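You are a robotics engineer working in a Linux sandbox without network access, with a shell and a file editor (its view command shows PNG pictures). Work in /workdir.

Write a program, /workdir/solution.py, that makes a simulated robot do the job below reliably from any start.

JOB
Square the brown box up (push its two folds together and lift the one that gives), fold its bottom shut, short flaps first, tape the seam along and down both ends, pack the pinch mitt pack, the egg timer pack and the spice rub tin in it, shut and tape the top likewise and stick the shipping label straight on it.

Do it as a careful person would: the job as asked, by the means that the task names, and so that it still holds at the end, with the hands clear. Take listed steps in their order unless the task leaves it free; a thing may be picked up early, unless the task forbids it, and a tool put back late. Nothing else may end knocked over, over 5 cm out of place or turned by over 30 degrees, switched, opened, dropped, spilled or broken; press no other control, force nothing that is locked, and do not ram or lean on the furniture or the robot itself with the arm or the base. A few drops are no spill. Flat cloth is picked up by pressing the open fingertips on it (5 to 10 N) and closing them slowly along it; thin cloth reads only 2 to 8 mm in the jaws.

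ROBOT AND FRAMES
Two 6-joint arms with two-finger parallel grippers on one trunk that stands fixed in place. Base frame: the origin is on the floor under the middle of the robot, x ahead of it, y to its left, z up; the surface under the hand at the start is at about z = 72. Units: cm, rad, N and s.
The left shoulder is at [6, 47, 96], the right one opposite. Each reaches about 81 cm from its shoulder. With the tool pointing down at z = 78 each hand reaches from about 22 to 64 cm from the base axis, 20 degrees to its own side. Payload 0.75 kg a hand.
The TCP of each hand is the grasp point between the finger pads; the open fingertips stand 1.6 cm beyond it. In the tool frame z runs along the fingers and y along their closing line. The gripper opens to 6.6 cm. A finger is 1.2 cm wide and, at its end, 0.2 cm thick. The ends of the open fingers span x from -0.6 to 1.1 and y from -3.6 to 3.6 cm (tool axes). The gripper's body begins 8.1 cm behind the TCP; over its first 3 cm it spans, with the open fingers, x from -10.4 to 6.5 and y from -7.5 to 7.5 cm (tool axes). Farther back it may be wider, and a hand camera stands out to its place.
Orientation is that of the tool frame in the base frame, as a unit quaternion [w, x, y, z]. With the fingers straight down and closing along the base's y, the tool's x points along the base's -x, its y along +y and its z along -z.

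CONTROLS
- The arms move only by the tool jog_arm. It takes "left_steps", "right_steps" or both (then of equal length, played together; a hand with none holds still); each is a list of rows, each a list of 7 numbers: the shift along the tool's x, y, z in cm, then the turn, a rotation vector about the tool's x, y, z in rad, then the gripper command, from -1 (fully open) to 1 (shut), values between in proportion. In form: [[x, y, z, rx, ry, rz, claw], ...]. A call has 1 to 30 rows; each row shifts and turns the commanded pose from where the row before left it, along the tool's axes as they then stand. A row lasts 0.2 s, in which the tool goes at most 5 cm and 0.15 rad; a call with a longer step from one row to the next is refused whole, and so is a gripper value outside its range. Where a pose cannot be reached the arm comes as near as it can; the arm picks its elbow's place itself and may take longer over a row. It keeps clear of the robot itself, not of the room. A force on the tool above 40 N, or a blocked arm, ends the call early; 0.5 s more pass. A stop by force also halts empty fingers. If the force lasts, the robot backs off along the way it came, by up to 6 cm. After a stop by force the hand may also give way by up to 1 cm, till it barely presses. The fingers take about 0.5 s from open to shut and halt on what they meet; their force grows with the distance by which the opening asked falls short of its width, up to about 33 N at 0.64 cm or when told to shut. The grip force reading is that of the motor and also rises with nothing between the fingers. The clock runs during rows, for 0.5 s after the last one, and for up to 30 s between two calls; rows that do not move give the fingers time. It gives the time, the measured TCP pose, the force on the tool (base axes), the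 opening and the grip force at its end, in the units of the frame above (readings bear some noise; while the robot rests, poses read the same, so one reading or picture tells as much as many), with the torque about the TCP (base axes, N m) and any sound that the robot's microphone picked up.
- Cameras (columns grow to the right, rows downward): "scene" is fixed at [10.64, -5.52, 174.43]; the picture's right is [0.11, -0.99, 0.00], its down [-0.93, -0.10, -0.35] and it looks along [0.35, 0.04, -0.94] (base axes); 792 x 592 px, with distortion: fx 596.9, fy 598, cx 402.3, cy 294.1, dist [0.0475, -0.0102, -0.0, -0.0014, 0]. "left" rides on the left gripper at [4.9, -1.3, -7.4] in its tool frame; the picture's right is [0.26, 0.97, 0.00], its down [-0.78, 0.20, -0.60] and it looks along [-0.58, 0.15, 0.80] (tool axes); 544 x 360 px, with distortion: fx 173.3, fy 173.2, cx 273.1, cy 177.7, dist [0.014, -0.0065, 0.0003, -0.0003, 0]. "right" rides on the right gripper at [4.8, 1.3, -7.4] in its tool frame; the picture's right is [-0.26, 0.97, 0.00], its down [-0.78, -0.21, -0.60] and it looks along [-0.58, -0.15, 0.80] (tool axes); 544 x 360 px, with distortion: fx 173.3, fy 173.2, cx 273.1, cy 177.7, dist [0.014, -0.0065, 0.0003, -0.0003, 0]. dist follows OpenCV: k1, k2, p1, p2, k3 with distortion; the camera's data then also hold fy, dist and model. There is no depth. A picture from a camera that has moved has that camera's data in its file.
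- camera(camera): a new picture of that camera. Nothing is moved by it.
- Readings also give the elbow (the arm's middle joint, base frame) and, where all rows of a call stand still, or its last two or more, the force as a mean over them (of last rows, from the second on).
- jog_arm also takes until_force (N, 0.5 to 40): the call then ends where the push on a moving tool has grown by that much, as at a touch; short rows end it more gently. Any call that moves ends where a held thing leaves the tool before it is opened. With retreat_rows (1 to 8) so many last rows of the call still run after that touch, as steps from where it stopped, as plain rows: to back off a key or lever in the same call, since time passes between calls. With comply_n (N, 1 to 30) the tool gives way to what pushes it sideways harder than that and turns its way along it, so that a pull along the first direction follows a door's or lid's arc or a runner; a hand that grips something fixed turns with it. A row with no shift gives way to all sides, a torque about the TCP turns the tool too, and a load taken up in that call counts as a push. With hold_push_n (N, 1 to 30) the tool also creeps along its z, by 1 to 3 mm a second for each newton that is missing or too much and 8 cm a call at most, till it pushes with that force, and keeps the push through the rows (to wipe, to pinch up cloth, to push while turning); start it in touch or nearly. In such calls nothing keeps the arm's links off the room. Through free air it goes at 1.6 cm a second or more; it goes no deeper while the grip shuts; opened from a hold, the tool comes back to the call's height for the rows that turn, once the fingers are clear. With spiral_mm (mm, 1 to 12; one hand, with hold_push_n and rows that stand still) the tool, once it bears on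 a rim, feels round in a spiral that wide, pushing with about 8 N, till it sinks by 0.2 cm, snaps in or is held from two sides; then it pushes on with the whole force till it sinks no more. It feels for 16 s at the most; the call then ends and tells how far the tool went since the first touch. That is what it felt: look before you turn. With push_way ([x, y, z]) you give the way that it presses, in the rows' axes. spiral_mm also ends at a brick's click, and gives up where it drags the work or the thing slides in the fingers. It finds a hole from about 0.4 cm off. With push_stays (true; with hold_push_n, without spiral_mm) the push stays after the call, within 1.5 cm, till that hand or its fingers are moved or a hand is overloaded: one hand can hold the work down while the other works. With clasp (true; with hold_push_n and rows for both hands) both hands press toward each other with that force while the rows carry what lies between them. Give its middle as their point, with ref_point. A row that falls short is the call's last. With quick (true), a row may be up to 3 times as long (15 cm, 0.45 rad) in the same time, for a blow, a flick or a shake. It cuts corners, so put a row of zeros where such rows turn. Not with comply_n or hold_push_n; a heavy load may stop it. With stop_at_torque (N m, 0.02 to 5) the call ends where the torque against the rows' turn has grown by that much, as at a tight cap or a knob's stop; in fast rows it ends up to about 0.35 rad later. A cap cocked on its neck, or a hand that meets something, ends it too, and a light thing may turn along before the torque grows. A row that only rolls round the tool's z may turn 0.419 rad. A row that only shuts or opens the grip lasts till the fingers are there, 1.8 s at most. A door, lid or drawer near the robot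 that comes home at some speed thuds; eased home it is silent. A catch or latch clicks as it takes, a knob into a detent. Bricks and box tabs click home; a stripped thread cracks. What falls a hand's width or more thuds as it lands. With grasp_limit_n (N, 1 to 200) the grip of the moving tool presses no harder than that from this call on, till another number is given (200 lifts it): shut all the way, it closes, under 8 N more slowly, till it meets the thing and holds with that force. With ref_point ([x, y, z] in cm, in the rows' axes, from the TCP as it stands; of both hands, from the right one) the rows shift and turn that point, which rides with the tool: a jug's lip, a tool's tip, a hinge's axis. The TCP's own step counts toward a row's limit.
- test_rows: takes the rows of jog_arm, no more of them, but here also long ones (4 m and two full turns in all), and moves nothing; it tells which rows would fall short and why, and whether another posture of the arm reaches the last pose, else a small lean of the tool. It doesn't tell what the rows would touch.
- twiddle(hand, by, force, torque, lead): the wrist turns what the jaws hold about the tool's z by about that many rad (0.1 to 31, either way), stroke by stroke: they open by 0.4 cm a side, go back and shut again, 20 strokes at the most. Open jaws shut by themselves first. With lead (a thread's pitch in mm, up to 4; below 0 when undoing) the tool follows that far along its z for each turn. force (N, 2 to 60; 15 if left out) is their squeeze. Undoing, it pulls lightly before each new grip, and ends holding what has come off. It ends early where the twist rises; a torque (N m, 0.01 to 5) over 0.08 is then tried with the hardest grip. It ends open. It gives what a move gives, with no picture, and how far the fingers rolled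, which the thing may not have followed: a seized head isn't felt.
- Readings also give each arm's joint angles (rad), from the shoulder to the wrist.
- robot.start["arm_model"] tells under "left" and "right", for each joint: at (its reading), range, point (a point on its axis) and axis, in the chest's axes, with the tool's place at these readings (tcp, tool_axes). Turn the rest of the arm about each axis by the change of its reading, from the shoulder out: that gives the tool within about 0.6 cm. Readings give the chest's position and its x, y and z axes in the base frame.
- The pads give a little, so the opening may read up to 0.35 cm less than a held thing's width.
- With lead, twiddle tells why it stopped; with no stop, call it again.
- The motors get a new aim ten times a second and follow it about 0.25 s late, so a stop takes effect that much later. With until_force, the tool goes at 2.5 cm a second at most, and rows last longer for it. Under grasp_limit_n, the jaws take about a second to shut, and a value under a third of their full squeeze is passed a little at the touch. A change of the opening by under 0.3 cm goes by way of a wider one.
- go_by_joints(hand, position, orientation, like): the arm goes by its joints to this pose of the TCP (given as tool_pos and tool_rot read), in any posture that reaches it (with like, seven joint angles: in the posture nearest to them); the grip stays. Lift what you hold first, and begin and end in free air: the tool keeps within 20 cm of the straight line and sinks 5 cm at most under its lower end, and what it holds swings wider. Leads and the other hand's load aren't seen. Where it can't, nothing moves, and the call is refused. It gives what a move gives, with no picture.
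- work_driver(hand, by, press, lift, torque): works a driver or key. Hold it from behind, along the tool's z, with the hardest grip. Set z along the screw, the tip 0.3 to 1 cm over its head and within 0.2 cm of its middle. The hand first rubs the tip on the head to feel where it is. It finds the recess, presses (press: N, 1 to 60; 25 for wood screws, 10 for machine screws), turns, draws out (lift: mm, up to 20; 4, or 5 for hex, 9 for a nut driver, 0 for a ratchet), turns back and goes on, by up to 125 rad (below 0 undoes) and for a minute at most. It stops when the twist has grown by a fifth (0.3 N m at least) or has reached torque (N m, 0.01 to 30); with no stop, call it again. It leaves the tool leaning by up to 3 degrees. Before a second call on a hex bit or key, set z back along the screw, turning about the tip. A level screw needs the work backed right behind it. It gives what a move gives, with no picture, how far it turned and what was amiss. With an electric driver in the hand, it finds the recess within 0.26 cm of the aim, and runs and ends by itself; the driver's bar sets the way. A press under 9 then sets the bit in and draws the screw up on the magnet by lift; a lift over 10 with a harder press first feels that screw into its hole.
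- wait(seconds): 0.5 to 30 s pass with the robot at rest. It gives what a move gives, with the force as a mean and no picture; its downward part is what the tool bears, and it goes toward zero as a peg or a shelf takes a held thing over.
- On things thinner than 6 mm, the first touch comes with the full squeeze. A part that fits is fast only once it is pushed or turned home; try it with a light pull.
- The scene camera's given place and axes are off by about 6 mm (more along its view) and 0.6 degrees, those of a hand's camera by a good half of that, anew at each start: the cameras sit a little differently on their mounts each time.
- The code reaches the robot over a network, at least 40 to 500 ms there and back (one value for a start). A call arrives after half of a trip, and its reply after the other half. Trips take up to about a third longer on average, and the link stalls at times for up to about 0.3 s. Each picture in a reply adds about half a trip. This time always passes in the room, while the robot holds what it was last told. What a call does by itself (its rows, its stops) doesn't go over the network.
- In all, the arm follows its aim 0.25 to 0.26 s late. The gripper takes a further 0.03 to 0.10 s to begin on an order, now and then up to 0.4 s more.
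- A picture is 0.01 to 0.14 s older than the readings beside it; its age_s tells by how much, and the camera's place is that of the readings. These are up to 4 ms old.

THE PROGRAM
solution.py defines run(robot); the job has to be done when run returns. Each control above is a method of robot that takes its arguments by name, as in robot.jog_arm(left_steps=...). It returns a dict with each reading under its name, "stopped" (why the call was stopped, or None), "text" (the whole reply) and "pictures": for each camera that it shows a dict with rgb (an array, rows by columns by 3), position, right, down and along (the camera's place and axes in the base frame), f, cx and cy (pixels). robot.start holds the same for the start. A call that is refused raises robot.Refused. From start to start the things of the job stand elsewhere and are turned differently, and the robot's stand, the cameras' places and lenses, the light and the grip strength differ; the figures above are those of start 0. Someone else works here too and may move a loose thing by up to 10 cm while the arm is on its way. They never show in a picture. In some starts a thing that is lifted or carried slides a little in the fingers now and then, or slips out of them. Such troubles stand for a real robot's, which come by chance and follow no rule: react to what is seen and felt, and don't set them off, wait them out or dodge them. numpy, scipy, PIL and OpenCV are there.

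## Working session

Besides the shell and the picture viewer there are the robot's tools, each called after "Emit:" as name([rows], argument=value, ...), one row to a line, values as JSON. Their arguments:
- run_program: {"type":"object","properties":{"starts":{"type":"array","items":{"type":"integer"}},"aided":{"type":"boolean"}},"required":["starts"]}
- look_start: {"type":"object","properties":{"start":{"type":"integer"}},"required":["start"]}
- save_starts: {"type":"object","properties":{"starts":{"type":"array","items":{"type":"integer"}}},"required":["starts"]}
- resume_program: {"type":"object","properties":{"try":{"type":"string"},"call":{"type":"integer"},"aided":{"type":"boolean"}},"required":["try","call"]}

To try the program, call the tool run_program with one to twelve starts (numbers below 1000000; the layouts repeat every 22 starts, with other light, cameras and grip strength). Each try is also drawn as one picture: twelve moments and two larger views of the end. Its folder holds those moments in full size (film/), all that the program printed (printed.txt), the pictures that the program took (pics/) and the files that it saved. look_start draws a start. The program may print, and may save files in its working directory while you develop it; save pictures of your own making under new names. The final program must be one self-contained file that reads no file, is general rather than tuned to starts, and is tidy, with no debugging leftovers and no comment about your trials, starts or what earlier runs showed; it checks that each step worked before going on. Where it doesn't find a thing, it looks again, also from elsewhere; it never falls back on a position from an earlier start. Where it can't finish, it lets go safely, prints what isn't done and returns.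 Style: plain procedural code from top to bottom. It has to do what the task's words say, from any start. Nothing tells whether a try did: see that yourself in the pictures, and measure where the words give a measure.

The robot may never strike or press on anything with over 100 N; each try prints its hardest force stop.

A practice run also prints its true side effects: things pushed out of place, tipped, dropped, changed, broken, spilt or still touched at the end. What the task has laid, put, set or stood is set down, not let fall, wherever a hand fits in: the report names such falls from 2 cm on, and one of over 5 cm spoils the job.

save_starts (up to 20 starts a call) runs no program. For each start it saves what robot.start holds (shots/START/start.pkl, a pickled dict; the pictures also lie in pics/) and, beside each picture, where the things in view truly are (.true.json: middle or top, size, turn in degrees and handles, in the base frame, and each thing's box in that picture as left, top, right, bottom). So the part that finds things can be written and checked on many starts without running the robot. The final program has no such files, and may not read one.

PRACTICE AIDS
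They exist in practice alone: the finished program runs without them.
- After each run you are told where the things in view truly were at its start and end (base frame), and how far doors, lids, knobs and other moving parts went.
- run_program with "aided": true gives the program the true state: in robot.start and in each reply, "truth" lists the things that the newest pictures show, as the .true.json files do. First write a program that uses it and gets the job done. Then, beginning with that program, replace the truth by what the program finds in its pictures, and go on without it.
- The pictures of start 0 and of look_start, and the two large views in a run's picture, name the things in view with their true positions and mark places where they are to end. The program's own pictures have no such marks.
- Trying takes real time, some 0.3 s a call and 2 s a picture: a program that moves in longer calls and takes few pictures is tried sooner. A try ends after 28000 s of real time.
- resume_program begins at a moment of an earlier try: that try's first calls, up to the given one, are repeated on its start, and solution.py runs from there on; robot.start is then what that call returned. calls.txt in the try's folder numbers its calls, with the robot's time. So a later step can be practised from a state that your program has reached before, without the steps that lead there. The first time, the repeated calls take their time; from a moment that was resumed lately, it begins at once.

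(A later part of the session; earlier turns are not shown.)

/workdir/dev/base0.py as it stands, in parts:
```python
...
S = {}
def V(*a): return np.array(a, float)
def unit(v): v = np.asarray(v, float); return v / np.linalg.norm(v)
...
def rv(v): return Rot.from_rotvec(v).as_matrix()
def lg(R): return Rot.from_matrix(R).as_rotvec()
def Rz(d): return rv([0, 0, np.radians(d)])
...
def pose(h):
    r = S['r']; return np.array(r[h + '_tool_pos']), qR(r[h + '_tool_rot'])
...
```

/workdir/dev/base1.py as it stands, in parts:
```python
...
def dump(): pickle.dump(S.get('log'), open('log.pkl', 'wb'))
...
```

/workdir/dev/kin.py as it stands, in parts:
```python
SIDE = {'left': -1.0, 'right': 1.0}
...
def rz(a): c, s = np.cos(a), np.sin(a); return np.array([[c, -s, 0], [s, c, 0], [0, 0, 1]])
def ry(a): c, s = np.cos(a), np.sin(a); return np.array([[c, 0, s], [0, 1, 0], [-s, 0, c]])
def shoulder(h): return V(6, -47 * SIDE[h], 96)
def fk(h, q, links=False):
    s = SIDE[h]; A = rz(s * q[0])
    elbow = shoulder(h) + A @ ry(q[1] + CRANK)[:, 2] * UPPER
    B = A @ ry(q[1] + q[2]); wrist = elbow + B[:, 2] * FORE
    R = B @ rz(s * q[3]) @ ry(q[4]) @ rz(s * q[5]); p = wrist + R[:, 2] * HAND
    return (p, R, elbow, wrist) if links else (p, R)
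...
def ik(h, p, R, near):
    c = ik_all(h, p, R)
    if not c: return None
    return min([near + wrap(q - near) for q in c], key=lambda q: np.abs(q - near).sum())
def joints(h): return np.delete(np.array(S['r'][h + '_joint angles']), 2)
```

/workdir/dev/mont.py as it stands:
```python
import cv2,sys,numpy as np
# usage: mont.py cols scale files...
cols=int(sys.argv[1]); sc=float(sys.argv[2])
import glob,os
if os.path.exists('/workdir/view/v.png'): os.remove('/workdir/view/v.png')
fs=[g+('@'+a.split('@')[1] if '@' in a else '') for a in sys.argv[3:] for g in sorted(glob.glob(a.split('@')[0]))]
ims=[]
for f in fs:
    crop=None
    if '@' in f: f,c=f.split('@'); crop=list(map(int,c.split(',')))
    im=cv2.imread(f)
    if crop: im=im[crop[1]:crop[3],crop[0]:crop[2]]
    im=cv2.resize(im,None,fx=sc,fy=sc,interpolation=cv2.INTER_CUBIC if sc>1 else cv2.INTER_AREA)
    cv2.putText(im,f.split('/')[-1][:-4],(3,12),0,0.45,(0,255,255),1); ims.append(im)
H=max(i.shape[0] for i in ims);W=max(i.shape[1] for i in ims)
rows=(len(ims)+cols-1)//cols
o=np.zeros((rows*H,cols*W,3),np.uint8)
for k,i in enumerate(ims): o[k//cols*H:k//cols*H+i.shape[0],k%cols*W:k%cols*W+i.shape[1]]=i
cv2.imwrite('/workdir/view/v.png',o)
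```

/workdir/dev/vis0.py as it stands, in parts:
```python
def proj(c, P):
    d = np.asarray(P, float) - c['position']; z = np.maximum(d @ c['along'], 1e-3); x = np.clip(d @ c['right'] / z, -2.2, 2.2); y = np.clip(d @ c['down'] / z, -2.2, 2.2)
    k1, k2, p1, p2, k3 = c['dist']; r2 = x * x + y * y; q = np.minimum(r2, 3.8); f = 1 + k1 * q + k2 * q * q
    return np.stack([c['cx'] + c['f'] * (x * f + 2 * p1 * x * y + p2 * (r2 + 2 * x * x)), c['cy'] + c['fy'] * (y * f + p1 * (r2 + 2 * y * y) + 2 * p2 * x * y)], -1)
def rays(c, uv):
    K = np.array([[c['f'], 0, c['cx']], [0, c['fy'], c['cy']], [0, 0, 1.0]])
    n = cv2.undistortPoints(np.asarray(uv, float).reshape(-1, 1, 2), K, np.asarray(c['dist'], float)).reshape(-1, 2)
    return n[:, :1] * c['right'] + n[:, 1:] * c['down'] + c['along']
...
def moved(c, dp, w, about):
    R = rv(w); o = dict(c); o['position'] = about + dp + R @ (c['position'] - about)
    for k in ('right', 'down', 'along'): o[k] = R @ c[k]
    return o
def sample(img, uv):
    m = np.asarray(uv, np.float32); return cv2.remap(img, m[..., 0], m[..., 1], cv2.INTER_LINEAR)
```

View /workdir/view/v.png

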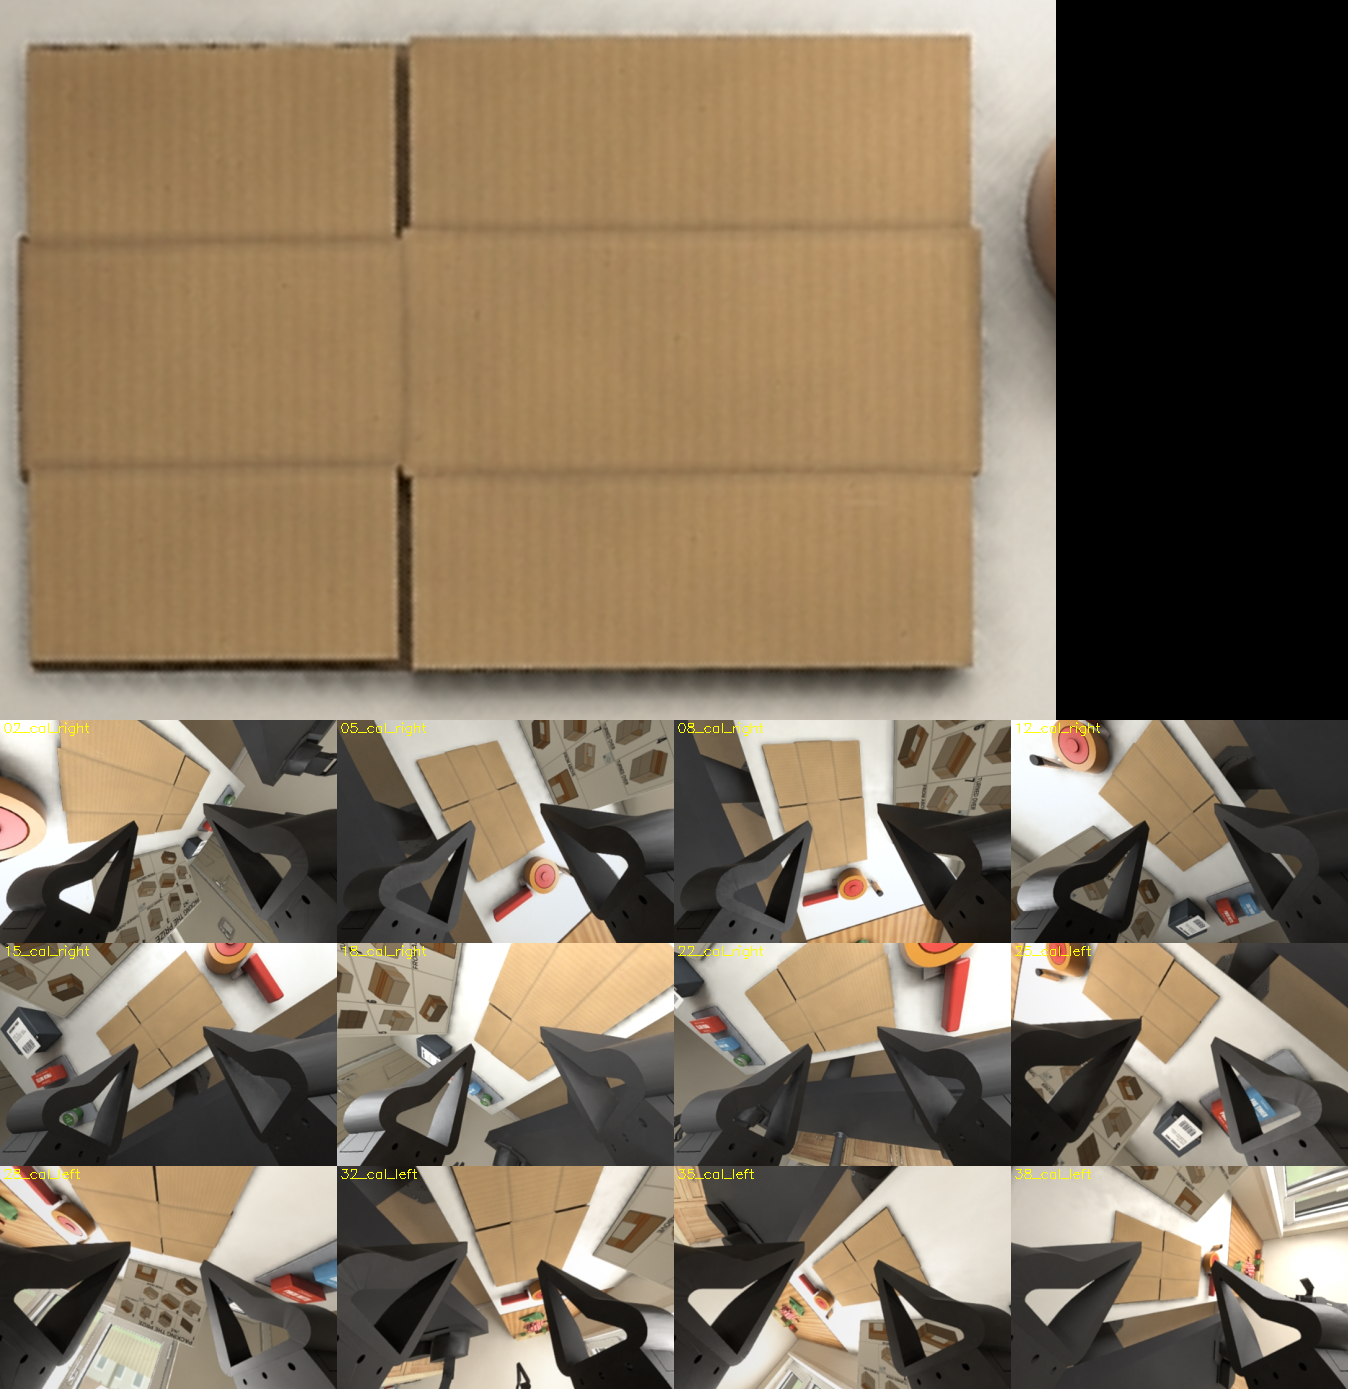

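```bash
cd /workdir; cat > dev/t3.py <<'E'
for f in ('base0','kin','vis0'): exec(open(f'dev/{f}.py').read())
import glob,sys
from scipy.optimize import least_squares
def zt(u): return np.interp(u,[-12,4],[0.78,1.3])
segs=[((-11.7,12.8),(3.7,12.8),(0,1)),((-11.7,-12.8),(3.7,-12.8),(0,-1)),((4.3,13.15),(27.7,13.15),(0,1)),((4.3,-13.15),(27.7,-13.15),(0,-1))]
for s in (1,-1):
    segs+=[((-11.7,5.5*s),(-11.7,12.6*s),(-1,0)),((27.7,5.5*s),(27.7,13*s),(1,0)),((3.72,5.5*s),(3.72,12.6*s),(1,0)),((4.28,5.5*s),(4.28,12.6*s),(-1,0))]
X=[];N=[];T=[]
for a,b,n in segs:
    a=V(*a);b=V(*b);L=np.linalg.norm(b-a)
    for t in np.linspace(0.04,0.96,int(L/0.6)):
        p=a+(b-a)*t; X.append([p[0],p[1],zt(p[0])]);N.append([*n,0]);T.append([*(b-a)/L,0])
X=np.array(X);N=np.array(N,float);T=np.array(T)
B=Rz(-90); o=V(41.3,-8.5,72)
X=X@B.T+o;N=N@B.T;T=T@B.T
def fit(c,tcp):
    img=c['rgb'].astype(np.float32); hsv=cv2.cvtColor(cv2.GaussianBlur(img,(0,0),1)/255,cv2.COLOR_RGB2HSV)
    card=((hsv[...,0]>22)&(hsv[...,0]<50)&(hsv[...,1]>0.25)&(hsv[...,1]<0.62)&(hsv[...,2]>0.35)).astype(np.float32)
    dark=cv2.dilate(cv2.morphologyEx(((hsv[...,1]<0.25)&(hsv[...,2]<0.45)).astype(np.uint8),cv2.MORPH_OPEN,np.ones((7,7))),np.ones((7,7))).astype(np.float32)
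    g=cv2.GaussianBlur(img,(0,0),0.7); x=np.zeros(6)
    for L in (30,20,12,6,3,2):
        cc=moved(c,x[:3],x[3:],tcp); u=proj(cc,X); t=proj(cc,X+0.1*T)-u; n=np.stack([t[:,1],-t[:,0]],1); n/=np.linalg.norm(n,axis=1)[:,None]+1e-9
        n*=np.sign(((proj(cc,X+0.1*N)-u)*n).sum(1))[:,None]
        s=np.arange(-L,L+.1,0.25); U=u[:,None]+s[None,:,None]*n[:,None]
        G=np.linalg.norm(sample(g,U+0.7*n[:,None])-sample(g,U-0.7*n[:,None]),axis=2)
        ok=sample(card,U-2.5*n[:,None])*(1-sample(dark,U))*(U[...,0]>4)*(U[...,0]<540)*(U[...,1]>4)*(U[...,1]<356)
        Gs=np.minimum(G,60+0.1*G)*ok*np.exp(-0.5*(s/L)**2); k=Gs.argmax(1); good=Gs.max(1)>15
        tgt=U[np.arange(len(u)),k]
        def res(x): return np.r_[((proj(moved(c,x[:3],x[3:],tcp),X)-tgt)*n).sum(1)[good],x[:3]*(2 if L>6 else 0.2),x[3:]*3]
        r=least_squares(res,x,loss='cauchy',f_scale=max(0.4,L/6)); x=r.x
    cov=np.linalg.inv(r.jac.T@r.jac)*0.25
    return x,good.sum(),np.median(np.abs(r.fun[:-6])),np.sqrt(np.diag(cov))
D=[]
for st in (6,28,50):
    for f in sorted(glob.glob(f'runs/007_start{st}/*cal*.pkl')):
        c,t,r=pickle.load(open(f,'rb')); h=f.split('_')[-1][:-4]; S['r']=r; p,R=pose(h)
        x,n,e,sd=fit(c,p); D.append((st,h,x,n,e,sd,joints(h),p,R,r))
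        if st==6: print(h[0],joints(h),'dp',x[:3],'w',np.degrees(x[3:]),'wt',np.degrees(R.T@x[3:]),n,'%.2f %.2f'%(e,sd[:3].max()))
pickle.dump(D,open('dev/cal.pkl','wb'))
E
python3 dev/t3.py
```

```text
r [ 0.12  0.09  2.07  0.76  1.15 -0.92] dp [-0.67 -0.08 -0.26] w [-1.01 -0.47  1.31] wt [ 0.66  1.03 -1.2 ] 175 0.05 0.06
r [0.41 0.12 2.   0.65 0.91 0.04] dp [-0.6   0.11 -0.05] w [-0.79 -0.87  1.18] wt [ 0.8  -0.15 -1.46] 171 0.01 0.04
r [ 0.58 -0.31  2.42  0.69  0.47 -0.34] dp [-0.7   0.15 -0.21] w [-0.79 -1.13  1.23] wt [ 0.25 -0.07 -1.83] 143 0.01 0.09
r [ 0.57 -0.27  2.28  0.37  0.43  2.  ] dp [-0.01  0.38  0.31] w [-0.97 -0.95  1.07] wt [-0.21 -0.2  -1.7 ] 197 0.04 0.08
r [ 0.88 -0.    2.07  0.12  0.57  2.48] dp [0.05 0.42 0.26] w [-0.6  -1.31  1.16] wt [-0.69 -0.13 -1.71] 176 0.02 0.06
r [0.67 0.2  1.55 0.14 1.28 2.49] dp [ 2.23  0.26 -0.45] w [-0.83  2.12  1.03] wt [ 1.95 -1.42 -0.65] 162 0.05 0.26
r [0.67 0.2  1.58 0.17 0.98 2.02] dp [0.07 0.83 0.06] w [-1.62 -1.17  0.63] wt [-0.59 -1.52 -1.31] 186 0.08 0.14
r [0.64 0.14 1.58 0.38 1.29 1.89] dp [ 1.21  0.49 -0.16] w [-1.15  0.4   0.97] wt [ 0.99 -1.03 -0.63] 186 0.18 0.18
r [0.78 0.58 0.98 0.16 1.74 1.84] dp [-0.17  0.71 -0.34] w [-1.44 -1.87  0.77] wt [-0.83 -2.3  -0.44] 177 0.22 0.15
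r [ 0.81  0.49  1.15  0.15  1.65 -0.12] dp [-0.27 -0.09  0.12] w [-0.76 -1.1   0.59] wt [ 1.4   0.03 -0.42] 158 0.05 0.17
r [ 0.82  0.45  1.24 -0.05  1.74 -0.25] dp [-0.23 -0.1   0.2 ] w [-0.73 -1.17  0.7 ] wt [ 1.52  0.09 -0.28] 173 0.01 0.08
r [ 1.27  0.43  1.4  -0.8   1.64 -0.48] dp [-0.07  0.01  0.52] w [-0.25 -1.22  1.  ] wt [ 1.56  0.19 -0.27] 165 0.02 0.10
r [ 1.06  0.26  1.82 -0.57  1.08 -0.24] dp [-0.01  0.03  0.29] w [-0.46 -1.01  1.24] wt [ 1.23 -0.09 -1.11] 132 0.01 0.07
r [ 1.02  0.06  1.8  -0.52  1.25 -1.55] dp [ 0.19 -0.08  0.47] w [-0.55 -1.38  1.  ] wt [ 0.53  1.47 -0.86] 196 0.03 0.10
r [ 1.15 -0.04  2.05 -0.7   0.97 -1.95] dp [0.27 0.27 0.51] w [-0.43 -1.39  1.12] wt [-0.14  1.41 -1.16] 187 0.01 0.09
r [ 0.91 -0.22  2.29 -0.28  0.49 -2.02] dp [0.03 0.07 0.19] w [-0.68 -1.43  1.01] wt [-0.04  0.9  -1.65] 140 0.06 0.10
r [ 0.67  0.16  1.82 -0.1   0.78 -1.61] dp [0.32 0.08 0.07] w [-1.39 -0.59  1.13] wt [-0.39  0.9  -1.61] 131 0.23 0.15
r [ 0.37  0.16  1.65  0.06  1.51 -1.64] dp [ 1.18 -0.42 -0.48] w [-0.8   1.22  0.91] wt [-1.5   0.36 -0.75] 160 0.19 0.31
r [ 0.15  0.45  1.66  0.74  1.39 -2.07] dp [-0.17 -0.26 -0.5 ] w [-1.13 -0.05  1.38] wt [-1.2   1.14 -0.66] 157 0.03 0.06
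r [ 0.02  0.36  1.73  0.63  1.38 -2.6 ] dp [ 0.21 -0.13 -0.44] w [-1.42  0.25  1.65] wt [-1.99  0.42 -0.81] 186 0.05 0.06
r [ 0.35  0.06  1.88  0.23  1.08 -2.73] dp [ 0.84 -0.19 -0.31] w [-1.01  0.08  1.68] wt [-0.98 -0.33 -1.67] 150 0.02 0.10
r [ 0.91  0.55  1.14 -0.28  1.67 -2.58] dp [0.7  0.27 0.28] w [-1.01 -1.34  0.85] wt [-1.44  1.13 -0.43] 126 0.21 0.11
l [0.74 0.57 1.27 0.51 1.22 0.63] dp [ 0.05  0.15 -1.09] w [ 3.29 -4.45 -4.12] wt [-4.22 -2.7   4.74] 152 0.04 0.07
l [0.7  0.47 1.26 0.57 1.27 1.  ] dp [-1.38 -0.52 -1.44] w [ 4.26 -6.65 -3.21] wt [-2.83 -6.19  5.12] 138 0.03 0.13
l [0.83 0.34 1.3  0.41 1.21 1.04] dp [-0.27 -0.13 -1.23] w [ 3.43 -5.38 -3.23] wt [-2.66 -4.32  5.04] 176 0.03 0.14
l [1.01 0.51 1.51 0.66 0.64 1.44] dp [-0.7  -0.09 -1.34] w [ 2.74 -5.31 -4.63] wt [-0.96 -3.07  6.84] 153 0.03 0.05
l [ 1.19  0.45  1.48 -0.33  0.8   1.28] dp [-0.02 -0.61 -0.41] w [ 2.69 -5.45 -4.34] wt [-0.86 -3.61  6.48] 125 0.04 0.16
l [ 1.2   0.47  1.42 -0.28  0.74 -0.9 ] dp [-0.42 -1.13 -0.14] w [ 1.78 -5.21 -4.76] wt [-2.39  1.39  6.73] 165 0.01 0.08
l [ 1.15  0.52  1.09 -0.32  1.25 -1.18] dp [ 0.58 -1.56 -0.37] w [ 2.75 -4.06 -3.65] wt [-1.63  3.23  4.93] 189 0.26 0.20
l [ 0.94  0.78  0.91 -0.1   1.29 -1.12] dp [ 0.37 -0.88 -0.56] w [ 2.14 -4.16 -4.31] wt [-2.63  3.02  4.94] 155 0.05 0.08
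l [ 1.09  0.7   1.03  0.07  1.09 -0.83] dp [ 0.   -0.84 -0.53] w [ 1.85 -5.22 -4.  ] wt [-3.07  2.53  5.56] 157 0.02 0.06
l [ 1.05  0.54  1.03 -0.3   1.39 -0.56] dp [ 0.64 -1.01 -0.26] w [ 2.45 -4.43 -3.84] wt [-4.31  1.28  4.49] 162 0.06 0.13
l [ 1.12  0.8   0.81 -0.1   1.36  0.05] dp [ 0.05 -0.79 -0.69] w [ 2.46 -6.11 -3.45] wt [-5.88 -1.04  4.43] 154 0.02 0.07
l [ 0.8   0.46  1.26  0.62  1.4  -0.21] dp [ 0.4  -0.5  -2.35] w [ 1.67 -5.09 -2.82] wt [-4.63  0.27  3.9 ] 186 0.23 0.12
l [0.56 0.68 1.32 1.05 1.38 0.12] dp [-0.59 -0.16 -2.2 ] w [ 2.68 -4.58 -3.98] wt [-5.28 -0.47  3.99] 206 0.07 0.07
l [ 0.93  0.09  1.88  0.45  0.63 -0.88] dp [-0.28 -0.67 -0.52] w [ 2.47 -5.74 -4.09] wt [-2.18  1.6   6.96] 196 0.02 0.06
l [ 1.    0.15  1.82 -0.7   0.38 -1.38] dp [-0.9  -1.72 -0.8 ] w [ 2.73 -4.96 -4.69] wt [-1.89  1.01  7.04] 204 0.22 0.15
l [ 0.89  0.2   1.71  0.61  0.52 -2.52] dp [ 0.55 -0.6  -1.23] w [ 1.76 -4.18 -5.27] wt [ 0.36 -0.99  6.88] 124 0.25 0.24
l [ 0.82  0.37  1.36 -0.02  0.87 -2.69] dp [-0.72 -0.91 -1.13] w [ 2.95 -4.26 -3.92] wt [1.85 1.79 5.97] 166 0.20 0.10
l [ 0.93  0.73  1.06  0.05  0.67 -2.69] dp [-0.98 -0.78 -0.78] w [ 2.76 -4.86 -4.14] wt [1.3  1.21 6.72] 180 0.05 0.08
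l [ 0.83  0.84  0.45  0.13  1.49 -1.85] dp [-0.34 -0.77 -1.05] w [ 1.88 -4.29 -1.96] wt [-0.12  3.57  3.6 ] 190 0.06 0.11
l [ 1.33  0.85  0.59 -0.68  1.5  -1.95] dp [-0.83 -1.08 -0.07] w [ 2.58 -4.68 -3.13] wt [0.44 4.6  4.12] 185 0.04 0.13
l [ 1.35  0.8   0.8  -0.89  1.38 -1.25] dp [-0.73 -1.41  0.33] w [ 2.76 -4.64 -3.66] wt [-3.01  3.7   4.45] 191 0.02 0.11
```

```bash
cd /workdir; cat > dev/t4.py <<'E'
for f in ('base0','kin','vis0'): exec(open(f'dev/{f}.py').read())
from scipy.optimize import least_squares
D=pickle.load(open('dev/cal.pkl','rb'))
def grav(h,q):
    p,R,e,w=fk(h,q,True); s=shoulder(h); A=rz(SIDE[h]*q[0]); ay=A[:,1]; B=A@ry(q[1]+q[2]); a4=B[:,2]*SIDE[h]; a5=(B@rz(SIDE[h]*q[3]))[:,1]
    ms=[(0.8,(s+e)/2),(0.9,(e+w)/2),(1.0,w+R[:,2]*9)]
    def t(ax,pt,k): return sum(np.cross(c-pt,V(0,0,-m*9.8))@ax for m,c in ms[k:])/100
    return V(0,t(ay,s,0),t(ay,e,1),t(a4,w,2),t(a5,w,2),0)
for st in (6,28,50):
  for h in ('right','left'):
    d=[x for x in D if x[0]==st and x[1]==h and x[4]<0.12 and x[3]>100 and x[5][:3].max()<0.16]
    X=np.array([x[2] for x in d]); print(st,h,len(d),'mean dp',X[:,:3].mean(0),'sd',X[:,:3].std(0),'w',np.degrees(X[:,3:].mean(0)),'sd',np.degrees(X[:,3:].std(0)))
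    G=[grav(h,x[6]) for x in d]
    for name,mask in (('const+cam','bwc'),('joints+cam','jc'),('joints+grav+cam','jgc'),('joints+grav+shift+cam','jgbc'),('all','jgbwc'),('grav const cam','gbwc')):
        def unpack(v):
            o={};i=0
            for k,n in (('j',6),('g',6),('b',3),('w',3),('c',6)):
                if k in mask: o[k]=v[i:i+n];i+=n
                else: o[k]=np.zeros(n)
            return o,i
        def res(v):
            o,_=unpack(v);out=[]
            for x,g in zip(d,G):
                q=x[6];p0,R0=fk(h,q);p,R=fk(h,q+o['j']+o['g']*g); p=p+o['b']+R@o['c'][:3];R=rv(o['w'])@R@rv(o['c'][3:])
                out.append(np.r_[p-p0-x[2][:3],np.degrees(lg(R@R0.T)-x[2][3:])*0.5])
            return np.r_[np.ravel(out),o['c'][:3]*0.3,np.degrees(o['c'][3:])*0.3,o['g']*0.5,o['j']*0.5]
        n=unpack(np.zeros(30))[1]; r=least_squares(res,np.zeros(n)); o,_=unpack(r.x); e=r.fun[:6*len(d)].reshape(-1,6)
        print('   %-22s rms %.2fcm %.2fdeg'%(name,np.sqrt((e[:,:3]**2).mean()),2*np.sqrt((e[:,3:]**2).mean())),*[k+str(np.round(o[k]*(1 if k in 'bc' else 57.3),1)) for k in mask if k!='c'] if name in('joints+grav+shift+cam','all') else '')
E
python3 dev/t4.py
```

```text
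6 right 15 mean dp [-0.05  0.09  0.07] sd [0.38 0.27 0.33] w [-0.83 -0.88  1.16] sd [0.36 0.54 0.28]
   const+cam              rms 0.16cm 0.30deg
   joints+cam             rms 0.12cm 0.21deg
   joints+grav+cam        rms 0.12cm 0.20deg
   joints+grav+shift+cam  rms 0.11cm 0.19deg j[ 0.8 -0.7 -0.9 -1.5 -0.   0.2] g[-0.   0.1  0.3 -0.1 -0.4  0. ] b[ 0.2  0.2 -0.3]
   all                    rms 0.11cm 0.18deg j[ 1.5 -0.5 -0.6 -1.7 -0.1 -0. ] g[ 0.   0.1  0.2  0.2 -0.3 -0. ] b[ 0.6 -0.2 -0. ] w[ 0.4 -0.1 -1. ]
   grav const cam         rms 0.16cm 0.28deg
6 left 16 mean dp [-0.34 -0.67 -0.75] sd [0.51 0.41 0.61] w [ 2.64 -5.07 -3.8 ] sd [0.61 0.67 0.67]
   const+cam              rms 0.36cm 0.59deg
   joints+cam             rms 0.27cm 0.51deg
   joints+grav+cam        rms 0.26cm 0.50deg
   joints+grav+shift+cam  rms 0.24cm 0.41deg j[ 0.8 -1.  -1.5 -4.7 -0.6 -2.6] g[-0.   0.1  0.4 -0.2 -0.  -0. ] b[-0.8 -0.8 -0.7]
   all                    rms 0.22cm 0.38deg j[ 0.8 -0.8 -0.5 -3.7 -0.3 -1.9] g[-0.   0.1  0.1 -0.4 -0.3  0. ] b[-0.5 -0.6 -1. ] w[ 1.  -1.1 -0.8]
   grav const cam         rms 0.35cm 0.58deg
28 right 17 mean dp [-0.2   0.21 -0.13] sd [0.22 0.47 0.17] w [-1.06 -0.98  1.2 ] sd [0.34 0.65 0.37]
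   const+cam              rms 0.25cm 0.41deg
   joints+cam             rms 0.21cm 0.38deg
   joints+grav+cam        rms 0.21cm 0.38deg
   joints+grav+shift+cam  rms 0.21cm 0.35deg j[ 0.6  0.1 -1.  -1.6  0.2 -0. ] g[ 0.   0.   0.2 -0.3 -0.4  0. ] b[-0.1  0.1 -0.5]
   all                    rms 0.20cm 0.35deg j[ 1.3 -0.  -0.4 -1.8  0.2 -0.3] g[ 0.   0.   0.  -0.3 -0.4 -0. ] b[ 0.2 -0.3 -0.5] w[ 0.   0.2 -1. ]
   grav const cam         rms 0.25cm 0.40deg
28 left 18 mean dp [-0.6  -0.54 -0.42] sd [0.54 0.52 0.62] w [ 2.57 -4.85 -3.57] sd [0.35 0.51 0.66]
   const+cam              rms 0.33cm 0.51deg
   joints+cam             rms 0.25cm 0.50deg
   joints+grav+cam        rms 0.24cm 0.47deg
   joints+grav+shift+cam  rms 0.21cm 0.35deg j[ 0.8 -0.2 -3.2 -4.6 -0.6 -2.4] g[ 0.   0.   0.7 -0.  -0.3  0. ] b[-1.  -0.7 -0.7]
   all                    rms 0.20cm 0.32deg j[ 0.8  0.3 -1.7 -3.6 -0.3 -1.7] g[ 0.  -0.   0.4 -0.1 -0.5  0. ] b[-0.7 -0.6 -0.6] w[ 0.5 -1.4 -0.8]
   grav const cam         rms 0.32cm 0.52deg
50 right 10 mean dp [-0.21  0.01  0.58] sd [0.18 0.29 0.26] w [-0.89 -1.21  1.37] sd [0.26 0.34 0.21]
   const+cam              rms 0.14cm 0.19deg
   joints+cam             rms 0.06cm 0.13deg
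   joints+grav+cam        rms 0.07cm 0.12deg
   joints+grav+shift+cam  rms 0.06cm 0.09deg j[ 0.5 -0.4 -0.1 -1.5  0.1 -0.3] g[ 0.   0.   0.  -0.2 -0.2 -0. ] b[ 0.   0.1 -0.3]
   all                    rms 0.06cm 0.09deg j[ 0.4 -0.5  0.4 -1.4  0.1 -0.3] g[-0.   0.  -0.1 -0.3 -0.2  0. ] b[ 0.   0.1 -0.5] w[-0.3  0.   0.1]
   grav const cam         rms 0.14cm 0.18deg
50 left 18 mean dp [-0.57 -0.32 -0.24] sd [0.41 0.3  0.44] w [ 2.47 -4.88 -3.21] sd [0.49 0.58 0.64]
   const+cam              rms 0.31cm 0.54deg
   joints+cam             rms 0.26cm 0.47deg
   joints+grav+cam        rms 0.24cm 0.45deg
   joints+grav+shift+cam  rms 0.22cm 0.35deg j[ 0.8 -0.8 -2.8 -4.7 -0.7 -1.9] g[-0.   0.1  0.7 -0.3 -0.3 -0. ] b[-0.8 -0.8 -0.8]
   all                    rms 0.20cm 0.33deg j[ 0.8 -0.7 -1.3 -3.5 -0.4 -1. ] g[-0.   0.1  0.3 -0.5 -0.5 -0. ] b[-0.6 -0.7 -1.1] w[ 1.  -1.4 -0.9]
   grav const cam         rms 0.30cm 0.54deg
```

```bash
cd /workdir; cat > dev/t5.py <<'E'
src=open('dev/t3.py').read().split('D=[]')[0]
exec(src)
X0=(X-o)@B;N0=N@B;T0=T@B
for st in range(0,40):
    TT={}
    for c in ('left','right','scene'):
        for t in json.load(open(f'shots/{st}/pics/000_{c}.true.json'))['things']: TT[t['name']]=t
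    if 'brown box' not in TT: continue
    b=TT['brown box']; B=Rz(b['yaw']); o=V(*b['centre'][:2],72); X=X0@B.T+o;N=N0@B.T;T=T0@B.T
    d=pickle.load(open(f'shots/{st}/start.pkl','rb')); S['r']=d; out='%2d %2d '%(st,st%22)
    for h in ('right','left'):
        x,n,e,sd=fit(d['pictures'][h],pose(h)[0])
        out+= f" | {h[0]} {np.round(x[:3],1)} {np.round(np.degrees(x[3:]),1)} {n} {e:.2f}" if n>60 and e<0.15 else ' | -'
    print(out)
E
python3 dev/t5.py | sort -k2 -n
```

```text
 0  0  | r [ 0.7  0.2 -0. ] [-0.9 -1.2  0.2] 117 0.02 | l [-0.3 -0.4  0.1] [ 0.  -0.3 -4.8] 93 0.01
22  0  | r [ 0.4  0.1 -0.3] [-1.  -1.2 -0.3] 124 0.03 | -
 2  2  | r [-0.1 -0.4  0.3] [ 1.   2.  -0.4] 166 0.02 | -
24  2  | r [-0.1 -0.4 -0.3] [-0.1  2.3  0. ] 190 0.01 | -
 3  3  | - | -
25  3  | - | l [ 0.3 -1.  -0.1] [ 4.7 -1.6 -0.8] 90 0.02
 4  4  | r [0.2 0.5 0.4] [-0.8 -2.1  3.7] 106 0.01 | l [ 1.1 -0.4 -0.7] [-1.   2.5  0.8] 68 0.04
26  4  | r [0.2 0.8 0.3] [-0.2 -3.1  2.9] 153 0.02 | l [ 0.5 -0.7 -0.3] [0.3 1.8 1.6] 66 0.01
 5  5  | r [-0.   0.4 -0.5] [-2.7 -4.4  0.3] 189 0.01 | -
 6  6  | r [-0.4  0.4 -0.1] [-0.6 -1.8  0.8] 189 0.01 | -
28  6  | r [ 0.2  0.1 -0.1] [-0.6 -1.7  1.1] 195 0.01 | -
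 7  7  | r [-0.3  0.4 -0.1] [ 1.9 -0.5 -1.1] 187 0.08 | -
29  7  | r [-0.1  0.5 -0.4] [ 1.7  0.1 -1.4] 205 0.02 | -
 8  8  | r [-0.1 -0.1  0.4] [-1.4 -1.1  3. ] 188 0.04 | -
30  8  | r [-0.2  0.2  0.7] [-1.1 -1.1  2.5] 155 0.02 | -
 9  9  | r [ 0.8 -0.9 -0.5] [-3.6 -0.5 -2. ] 150 0.01 | -
31  9  | r [-0.1 -0.4 -0.6] [-3.3 -1.9 -2. ] 194 0.01 | l [ 0.3 -1.2 -0.2] [-0.  -0.3 -2.7] 77 0.02
10 10  | r [ 0.1  0.1 -0.3] [-3.1 -2.1  2.3] 125 0.05 | l [-0.5 -0.2 -0.4] [ 1.  -4.1  1.1] 103 0.02
32 10  | r [ 0.2  0.5 -0.7] [-2.7 -2.3  2.3] 170 0.03 | l [-0.5 -0.3 -0.3] [ 1.1 -4.3  1.1] 104 0.03
11 11  | r [-0.4 -0.4  0.5] [-2.   0.8 -0.8] 191 0.01 | -
33 11  | r [-0.2 -0.5  0.2] [-1.9  0.1 -0.7] 179 0.00 | -
12 12  | r [-0.6  0.2 -0.1] [ 1.9  0.4 -2.4] 204 0.06 | -
34 12  | r [-0.4  0.1 -0. ] [ 1.7  0.6 -2.5] 197 0.01 | -
13 13  | r [-0.   0.2  0.1] [-0.8 -2.3  2.2] 210 0.01 | l [-1.2 -0.9  0.2] [ 0.3 -1.7  4. ] 87 0.01
35 13  | r [-0.5  0.1 -0.3] [-0.9 -1.9  2.1] 194 0.01 | l [-1.  -0.4 -0.4] [ 0.7 -1.3  4. ] 64 0.01
14 14  | r [ 0.4 -0.2 -0.2] [0.5 3.7 1.6] 168 0.12 | -
36 14  | - | l [-0.8  0.4  0.4] [3.  1.1 4.2] 64 0.06
16 16  | r [-0.7 -0.5 -0.3] [-1.6 -0.  -2.4] 194 0.02 | l [ 0.3 -0.4 -0.1] [-3.1  0.2  1.7] 65 0.00
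38 16  | r [-0.7 -0.5  0.7] [-1.5  1.3 -3.3] 165 0.02 | -
17 17  | r [-0.  -0.2  0.2] [-1.  -0.3  1. ] 171 0.06 | -
39 17  | r [ 0.1 -0.2 -0. ] [-1.  -0.   0.9] 159 0.06 | -
18 18  | r [-0.3  0.1 -0.1] [-1.  -2.1  4.1] 193 0.01 | l [ 4.5 -0.  -5.1] [-3.7  1.6 -1. ] 69 0.04
19 19  | r [ 0.2 -0.1 -0.8] [-2.4 -3.  -1.1] 188 0.01 | l [ 3.9  0.5 -4. ] [-3.2  3.6 -0.7] 67 0.10
20 20  | r [ 0.1  0.2 -0.4] [-2.6 -0.3 -1.7] 143 0.02 | l [-1.4  0.8  0.7] [ 3.3  0.1 -1. ] 81 0.04
21 21  | r [ 0.  -0.3 -0.3] [-1.4 -2.   2.9] 129 0.02 | l [-0.9 -0.5  0.3] [-1.2  0.4 -0.8] 69 0.01
numpy/_core/fromnumeric.py:3860: RuntimeWarning: Mean of empty slice.
  return _methods._mean(a, axis=axis, dtype=dtype,
numpy/_core/_methods.py:144: RuntimeWarning: invalid value encountered in scalar divide
  ret = ret.dtype.type(ret / rcount)
```

```bash
cd /workdir; cat > dev/t6.py <<'E'
for f in ('base0','kin','vis0'): exec(open(f'dev/{f}.py').read())
exec(open('dev/t4.py').read().split("D=pickle.load(open('dev/cal.pkl','rb'))")[1].split('for st in')[0])
def jac(h,q):
    p,R=fk(h,q);J=[]
    for i in range(6):
        d=np.zeros(6);d[i]=1e-5;p1,R1=fk(h,q+d);J.append(np.r_[(p1-p)/100,lg(R1@R.T)]/1e-5)
    return np.array(J).T
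W=1500;im=np.full((500,W,3),255,np.uint8)
for st,col in ((6,(0,0,255)),(28,(0,160,0)),(50,(255,0,0))):
  L=pickle.load(open(f'runs/007_start{st}/log.pkl','rb'))
  for h in ('right','left'):
    rows=[];prev=None
    for cmd,r in L:
        S['r']=r;q=joints(h);qc=ik(h,*cmd[h],q)
        if prev is not None and np.abs(qc-prev).max()>0.01 and h+'_mean force' not in r or (prev is not None and np.abs(qc-prev).max()>0.01):
            tau=jac(h,q).T@np.r_[r[h+'_ft_force'],r[h+'_wrist_torque']]
            rows.append((np.degrees(q-qc),np.degrees(qc-prev),tau,grav(h,q)))
        prev=qc
    E,Dq,T,G=map(np.array,zip(*rows))
    print(st,h)
    for i in range(6):
        m=np.abs(Dq[:,i])>2
        A=np.c_[np.sign(Dq[m,i]),G[m,i],np.sign(Dq[m,i])*np.abs(G[m,i]),np.ones(m.sum())]; c=np.linalg.lstsq(A,E[m,i],rcond=1e-3)[0]
        A2=np.c_[T[:,i],G[:,i],np.ones(len(T))]; c2=np.linalg.lstsq(A2,E[:,i],rcond=1e-3)[0]
        if st!=50: print('  j%d sd %.2f  [sign,g,sign*g,1]'%(i,E[m,i].std()),c,'res %.2f'%(E[m,i]-A@c).std(),' [tau,g,1]',c2,'res %.2f'%(E[:,i]-A2@c2).std(),'tau sd %.2f'%T[:,i].std())
E
python3 dev/t6.py
```

```text
6 right
  j0 sd 0.24  [sign,g,sign*g,1] [-0.03  0.    0.   -0.08] res 0.24  [tau,g,1] [ 0.03  0.   -0.13] res 0.23 tau sd 0.83
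  j1 sd 0.64  [sign,g,sign*g,1] [-0.37  0.09 -0.04 -0.28] res 0.25  [tau,g,1] [-0.11  0.02  0.32] res 0.62 tau sd 0.90
  j2 sd 0.52  [sign,g,sign*g,1] [ 0.37  0.38 -0.18 -1.42] res 0.33  [tau,g,1] [ 0.1   0.36 -1.34] res 0.31 tau sd 3.34
  j3 sd 0.52  [sign,g,sign*g,1] [ 0.07 -0.73 -0.63  0.67] res 0.48  [tau,g,1] [ 0.23 -0.56  0.67] res 0.48 tau sd 0.32
  j4 sd 0.31  [sign,g,sign*g,1] [-0.19 -0.38 -0.22  0.02] res 0.18  [tau,g,1] [-0.01 -0.26  0.06] res 0.29 tau sd 2.14
  j5 sd 0.59  [sign,g,sign*g,1] [-0.31  0.    0.   -0.47] res 0.51  [tau,g,1] [-4.96  0.   -0.45] res 0.54 tau sd 0.04
6 left
  j0 sd 0.15  [sign,g,sign*g,1] [-0.07  0.    0.    0.14] res 0.13  [tau,g,1] [-0.01  0.    0.13] res 0.15 tau sd 1.23
  j1 sd 0.84  [sign,g,sign*g,1] [-0.63  0.22 -0.03 -1.15] res 0.20  [tau,g,1] [0.26 0.   0.44] res 0.76 tau sd 1.29
  j2 sd 0.59  [sign,g,sign*g,1] [-2.15  0.69  0.42 -3.03] res 0.46  [tau,g,1] [ 0.07  0.91 -4.07] res 0.45 tau sd 3.34
  j3 sd 0.41  [sign,g,sign*g,1] [-0.01 -0.18 -0.45 -0.94] res 0.40  [tau,g,1] [ 0.18  0.21 -0.95] res 0.40 tau sd 0.26
  j4 sd 0.32  [sign,g,sign*g,1] [-0.13  0.08 -0.23  0.04] res 0.25  [tau,g,1] [ 0.01 -0.04  0.12] res 0.33 tau sd 2.76
  j5 sd 0.44  [sign,g,sign*g,1] [-0.33  0.    0.    0.29] res 0.30  [tau,g,1] [1.22 0.   0.24] res 0.42 tau sd 0.06
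28 right
  j0 sd 0.26  [sign,g,sign*g,1] [-0.07  0.    0.   -0.1 ] res 0.25  [tau,g,1] [ 0.05  0.   -0.11] res 0.24 tau sd 0.75
  j1 sd 0.68  [sign,g,sign*g,1] [-0.52  0.11 -0.03 -0.55] res 0.20  [tau,g,1] [-0.07  0.03  0.05] res 0.65 tau sd 0.95
  j2 sd 0.51  [sign,g,sign*g,1] [-0.14  0.01 -0.07  0.14] res 0.30  [tau,g,1] [ 0.11  0.11 -0.28] res 0.29 tau sd 3.30
  j3 sd 0.37  [sign,g,sign*g,1] [ 0.08 -0.76 -0.72  0.52] res 0.29  [tau,g,1] [ 0.05 -0.55  0.51] res 0.32 tau sd 0.31
  j4 sd 0.32  [sign,g,sign*g,1] [-0.17 -0.25 -0.25  0.12] res 0.23  [tau,g,1] [-0.03 -0.1   0.15] res 0.31 tau sd 2.06
  j5 sd 0.46  [sign,g,sign*g,1] [-0.27  0.    0.   -0.33] res 0.38  [tau,g,1] [ 1.21  0.   -0.26] res 0.44 tau sd 0.05
28 left
  j0 sd 0.18  [sign,g,sign*g,1] [-0.11  0.    0.    0.13] res 0.15  [tau,g,1] [-0.    0.    0.12] res 0.18 tau sd 1.26
  j1 sd 0.88  [sign,g,sign*g,1] [-0.47  0.2  -0.05 -0.81] res 0.13  [tau,g,1] [0.16 0.02 0.5 ] res 0.84 tau sd 1.21
  j2 sd 0.56  [sign,g,sign*g,1] [-0.82  0.07  0.08 -0.5 ] res 0.31  [tau,g,1] [ 0.09  0.79 -3.7 ] res 0.38 tau sd 3.49
  j3 sd 0.30  [sign,g,sign*g,1] [ 0.04 -0.11 -0.63 -0.82] res 0.26  [tau,g,1] [ 0.19  0.31 -0.82] res 0.27 tau sd 0.27
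  j4 sd 0.28  [sign,g,sign*g,1] [ 0.11  0.23 -0.86  0.07] res 0.20  [tau,g,1] [0.   0.12 0.18] res 0.26 tau sd 2.83
  j5 sd 0.41  [sign,g,sign*g,1] [-0.2   0.    0.    0.24] res 0.37  [tau,g,1] [2.49 0.   0.22] res 0.37 tau sd 0.07
50 right
50 left
```

```bash
cd /workdir
cat > dev/t7.py <<'E'
for f in ('base0','kin','vis0'): exec(open(f'dev/{f}.py').read())
out=[]
for f in ('runs/004_start0/05_gun_right.pkl','runs/006_start3/03__right.pkl'):
    c,t,r=pickle.load(open(f,'rb')); im=cv2.resize(c['rgb'][110:,:,::-1],None,fx=2.5,fy=2.5,interpolation=cv2.INTER_CUBIC)
    im=(255*(im/255.)**0.55).astype(np.uint8)
    for x in range(0,544,40): cv2.putText(im,str(x),(int(x*2.5),12),0,.4,(0,0,255)); cv2.line(im,(int(x*2.5),0),(int(x*2.5),625),(0,200,255),1)
    for y in range(120,360,40): cv2.putText(im,str(y),(0,int((y-110)*2.5)),0,.4,(0,0,255)); cv2.line(im,(0,int((y-110)*2.5)),(1360,int((y-110)*2.5)),(0,200,255),1)
    out.append(im)
cv2.imwrite('view/v.png',np.vstack(out))
E
python3 dev/t7.py
```

```text
(no output)
```

View /workdir/view/v.png

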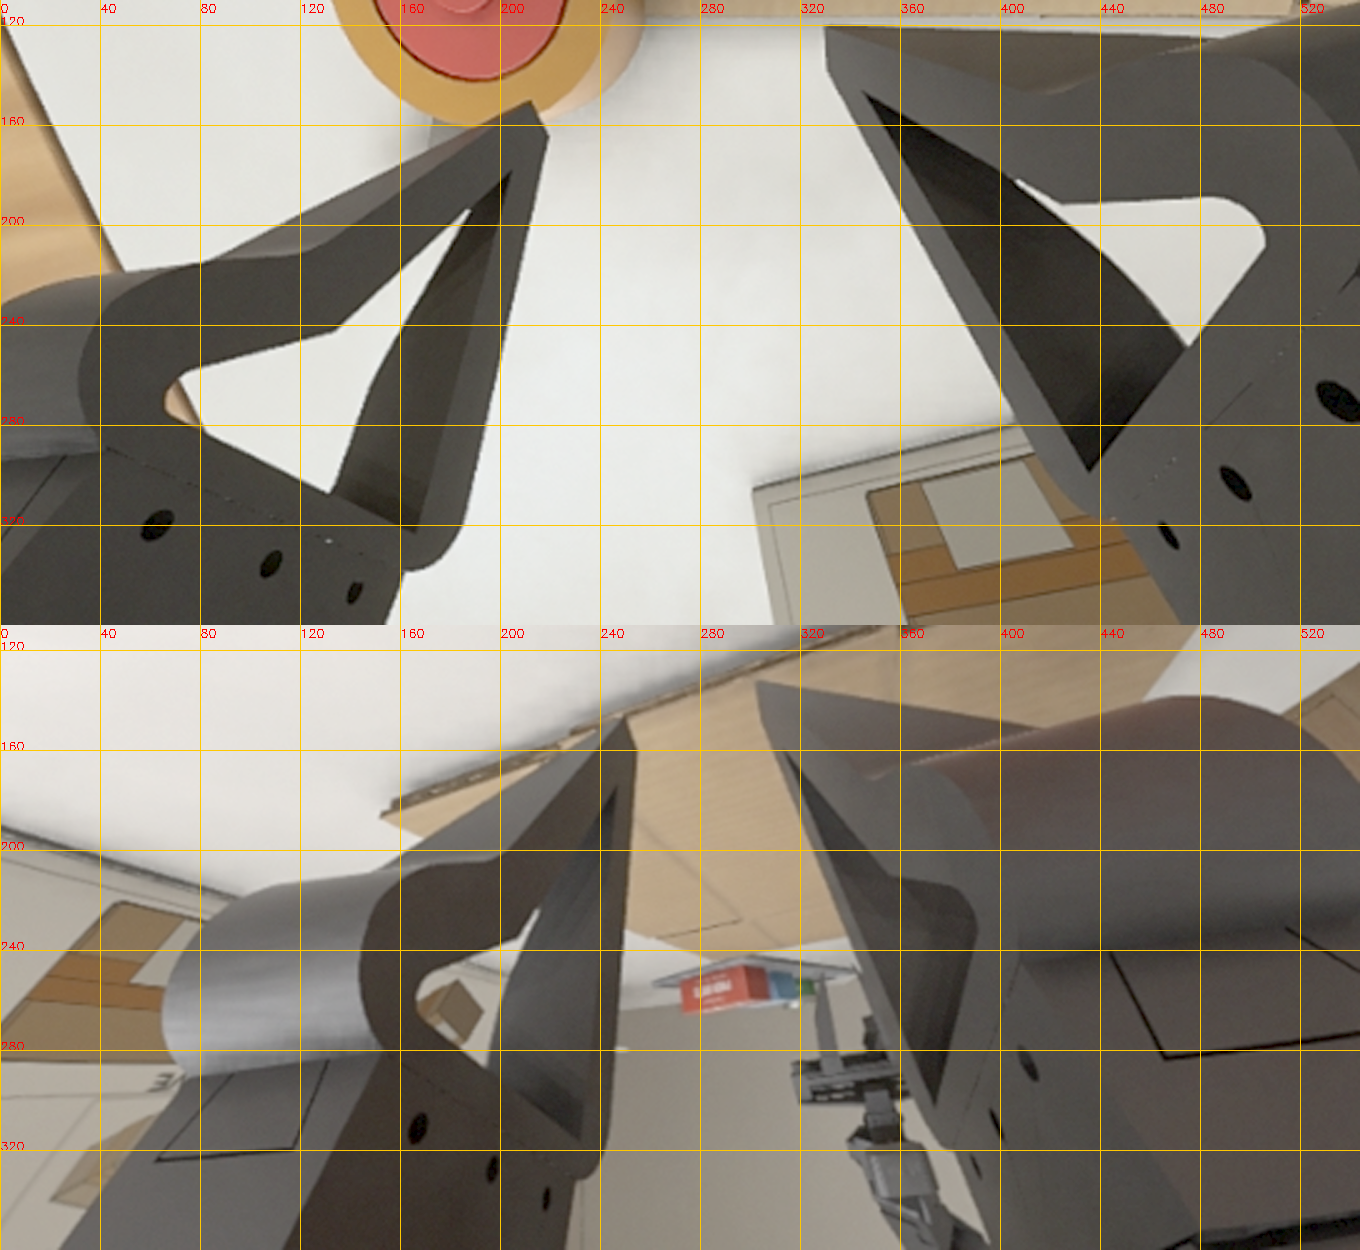

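```bash
cd /workdir; cat > dev/t8.py <<'E'
for f in ('base0','kin','vis0'): exec(open(f'dev/{f}.py').read())
def toolcam(f):
    c,t,r=pickle.load(open(f,'rb')); S['r']=r; p,R=pose('right'); c=dict(c)
    c['position']=R.T@(c['position']-p)
    for k in ('right','down','along'): c[k]=R.T@c[k]
    return c,r['right_finger_gap']
A,ga=toolcam('runs/004_start0/05_gun_right.pkl');B,gb=toolcam('runs/006_start3/03__right.pkl')
print(A['position'],A['right'],A['down'],A['along'])
def px(x,y,k): return (x/2.5,(y-625*k)/2.5+110)
def ony(c,uv,y):
    d=rays(c,[uv])[0]; return c['position']+d*(y-c['position'][1])/d[1]
print('inner face, -y finger')
for n,a in dict(tip1=(530,101),tip2=(549,137),kink=(310,252),b1=(200,263),b2=(105,305),b3=(78,385),b4=(105,447),base=(465,520),base2=(405,572),low=(385,625),h1=(511,171),h2=(335,331),h3=(165,400),h4=(416,533)).items(): print(n,ony(A,px(*a,0),-3.3))
print('inner face, +y finger')
for n,a in dict(tip1=(826,27),tip2=(828,70),kink=(1045,93),b1=(1220,53),base=(1065,495),base2=(1115,520),low=(1185,625)).items(): print(n,ony(A,px(*a,0),3.3))
def tri(a,b,s):
    d1=unit(rays(A,[px(*a,0)])[0]);d2=unit(rays(B,[px(*b,1)])[0]);o1=A['position']-V(0,s*ga/2,0);o2=B['position']-V(0,s*gb/2,0)
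    t=np.linalg.lstsq(np.c_[d1,-d2],o2-o1,rcond=None)[0];return o1+d1*t[0],o2+d2*t[1]
print(tri((530,101),(626,716),-1),tri((826,27),(756,681),1),tri((416,533),(581,1141),-1),tri((105,447),(388,1052),-1),tri((66,457),(330,1060),-1))
for x in (2.5,3): 
  for a in ((178,1076),(162,1010),(275,885),(370,875),(30,1250)):
    d=rays(B,[px(*a,1)])[0]; print(x,a,B['position']+d*(x-B['position'][0])/d[0]+V(0,gb/2,0))
E
python3 dev/t8.py; python3 dev/mont.py 3 2.6 shots/13/pics/000_scene.png@80,0,300,200 shots/12/pics/000_scene.png@280,0,500,200 shots/3/pics/000_scene.png@180,0,400,200 shots/17/pics/000_scene.png@270,50,490,300 shots/1/pics/000_scene.png@240,0,460,200 runs/006_start3/04*.png@480,290,700,540
```

```text
[ 4.91  1.24 -7.35] [-0.26  0.97 -0.  ] [-0.78 -0.21 -0.6 ] [-0.58 -0.15  0.8 ]
inner face, -y finger
tip1 [ 1.29 -3.3   1.53]
tip2 [ 0.29 -3.3   1.52]
kink [ 2.65 -3.3  -4.26]
b1 [ 3.25 -3.3  -4.92]
b2 [ 3.46 -3.3  -5.48]
b3 [ 3.19 -3.3  -5.91]
b4 [ 2.79 -3.3  -6.13]
base [-1.19 -3.3  -5.51]
base2 [-0.46 -3.3  -6.15]
low [-0.46 -3.3  -6.56]
h1 [ 0.83 -3.3  -0.55]
h2 [ 1.9 -3.3 -4.7]
h3 [ 2.7  -3.3  -5.78]
h4 [-0.4  -3.3  -5.83]
inner face, +y finger
tip1 [1.35 3.3  1.36]
tip2 [0.36 3.3  1.44]
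kink [ 2.96  3.3  -4.65]
b1 [ 3.62  3.3  -5.55]
base [-0.33  3.3  -6.01]
base2 [ 0.25  3.3  -6.33]
low [ 0.31  3.3  -6.89]
(array([ 2.24,  1.19, -0.8 ]), array([ 2.07,  1.17, -0.88])) (array([0.31, 0.6 , 3.89]), array([0.08, 0.63, 3.78])) (array([ 0.51,  0.77, -6.09]), array([ 0.51,  0.77, -6.08])) (array([ 3.31,  1.1 , -6.43]), array([ 3.27,  1.1 , -6.49])) (array([ 3.25,  0.74, -6.43]), array([ 3.23,  0.74, -6.47]))
2.5 (178, 1076) [ 2.5  -1.51 -6.06]
2.5 (162, 1010) [ 2.5  -2.37 -5.47]
2.5 (275, 885) [ 2.5  -2.49 -4.04]
2.5 (370, 875) [ 2.5  -1.14 -4.21]
2.5 (30, 1250) [ 2.5  -1.61 -7.  ]
3 (178, 1076) [ 3.   -0.6  -6.33]
3 (162, 1010) [ 3.   -1.3  -5.86]
3 (275, 885) [ 3.   -1.39 -4.72]
3 (370, 875) [ 3.   -0.31 -4.86]
3 (30, 1250) [ 3.   -0.69 -7.07]
```

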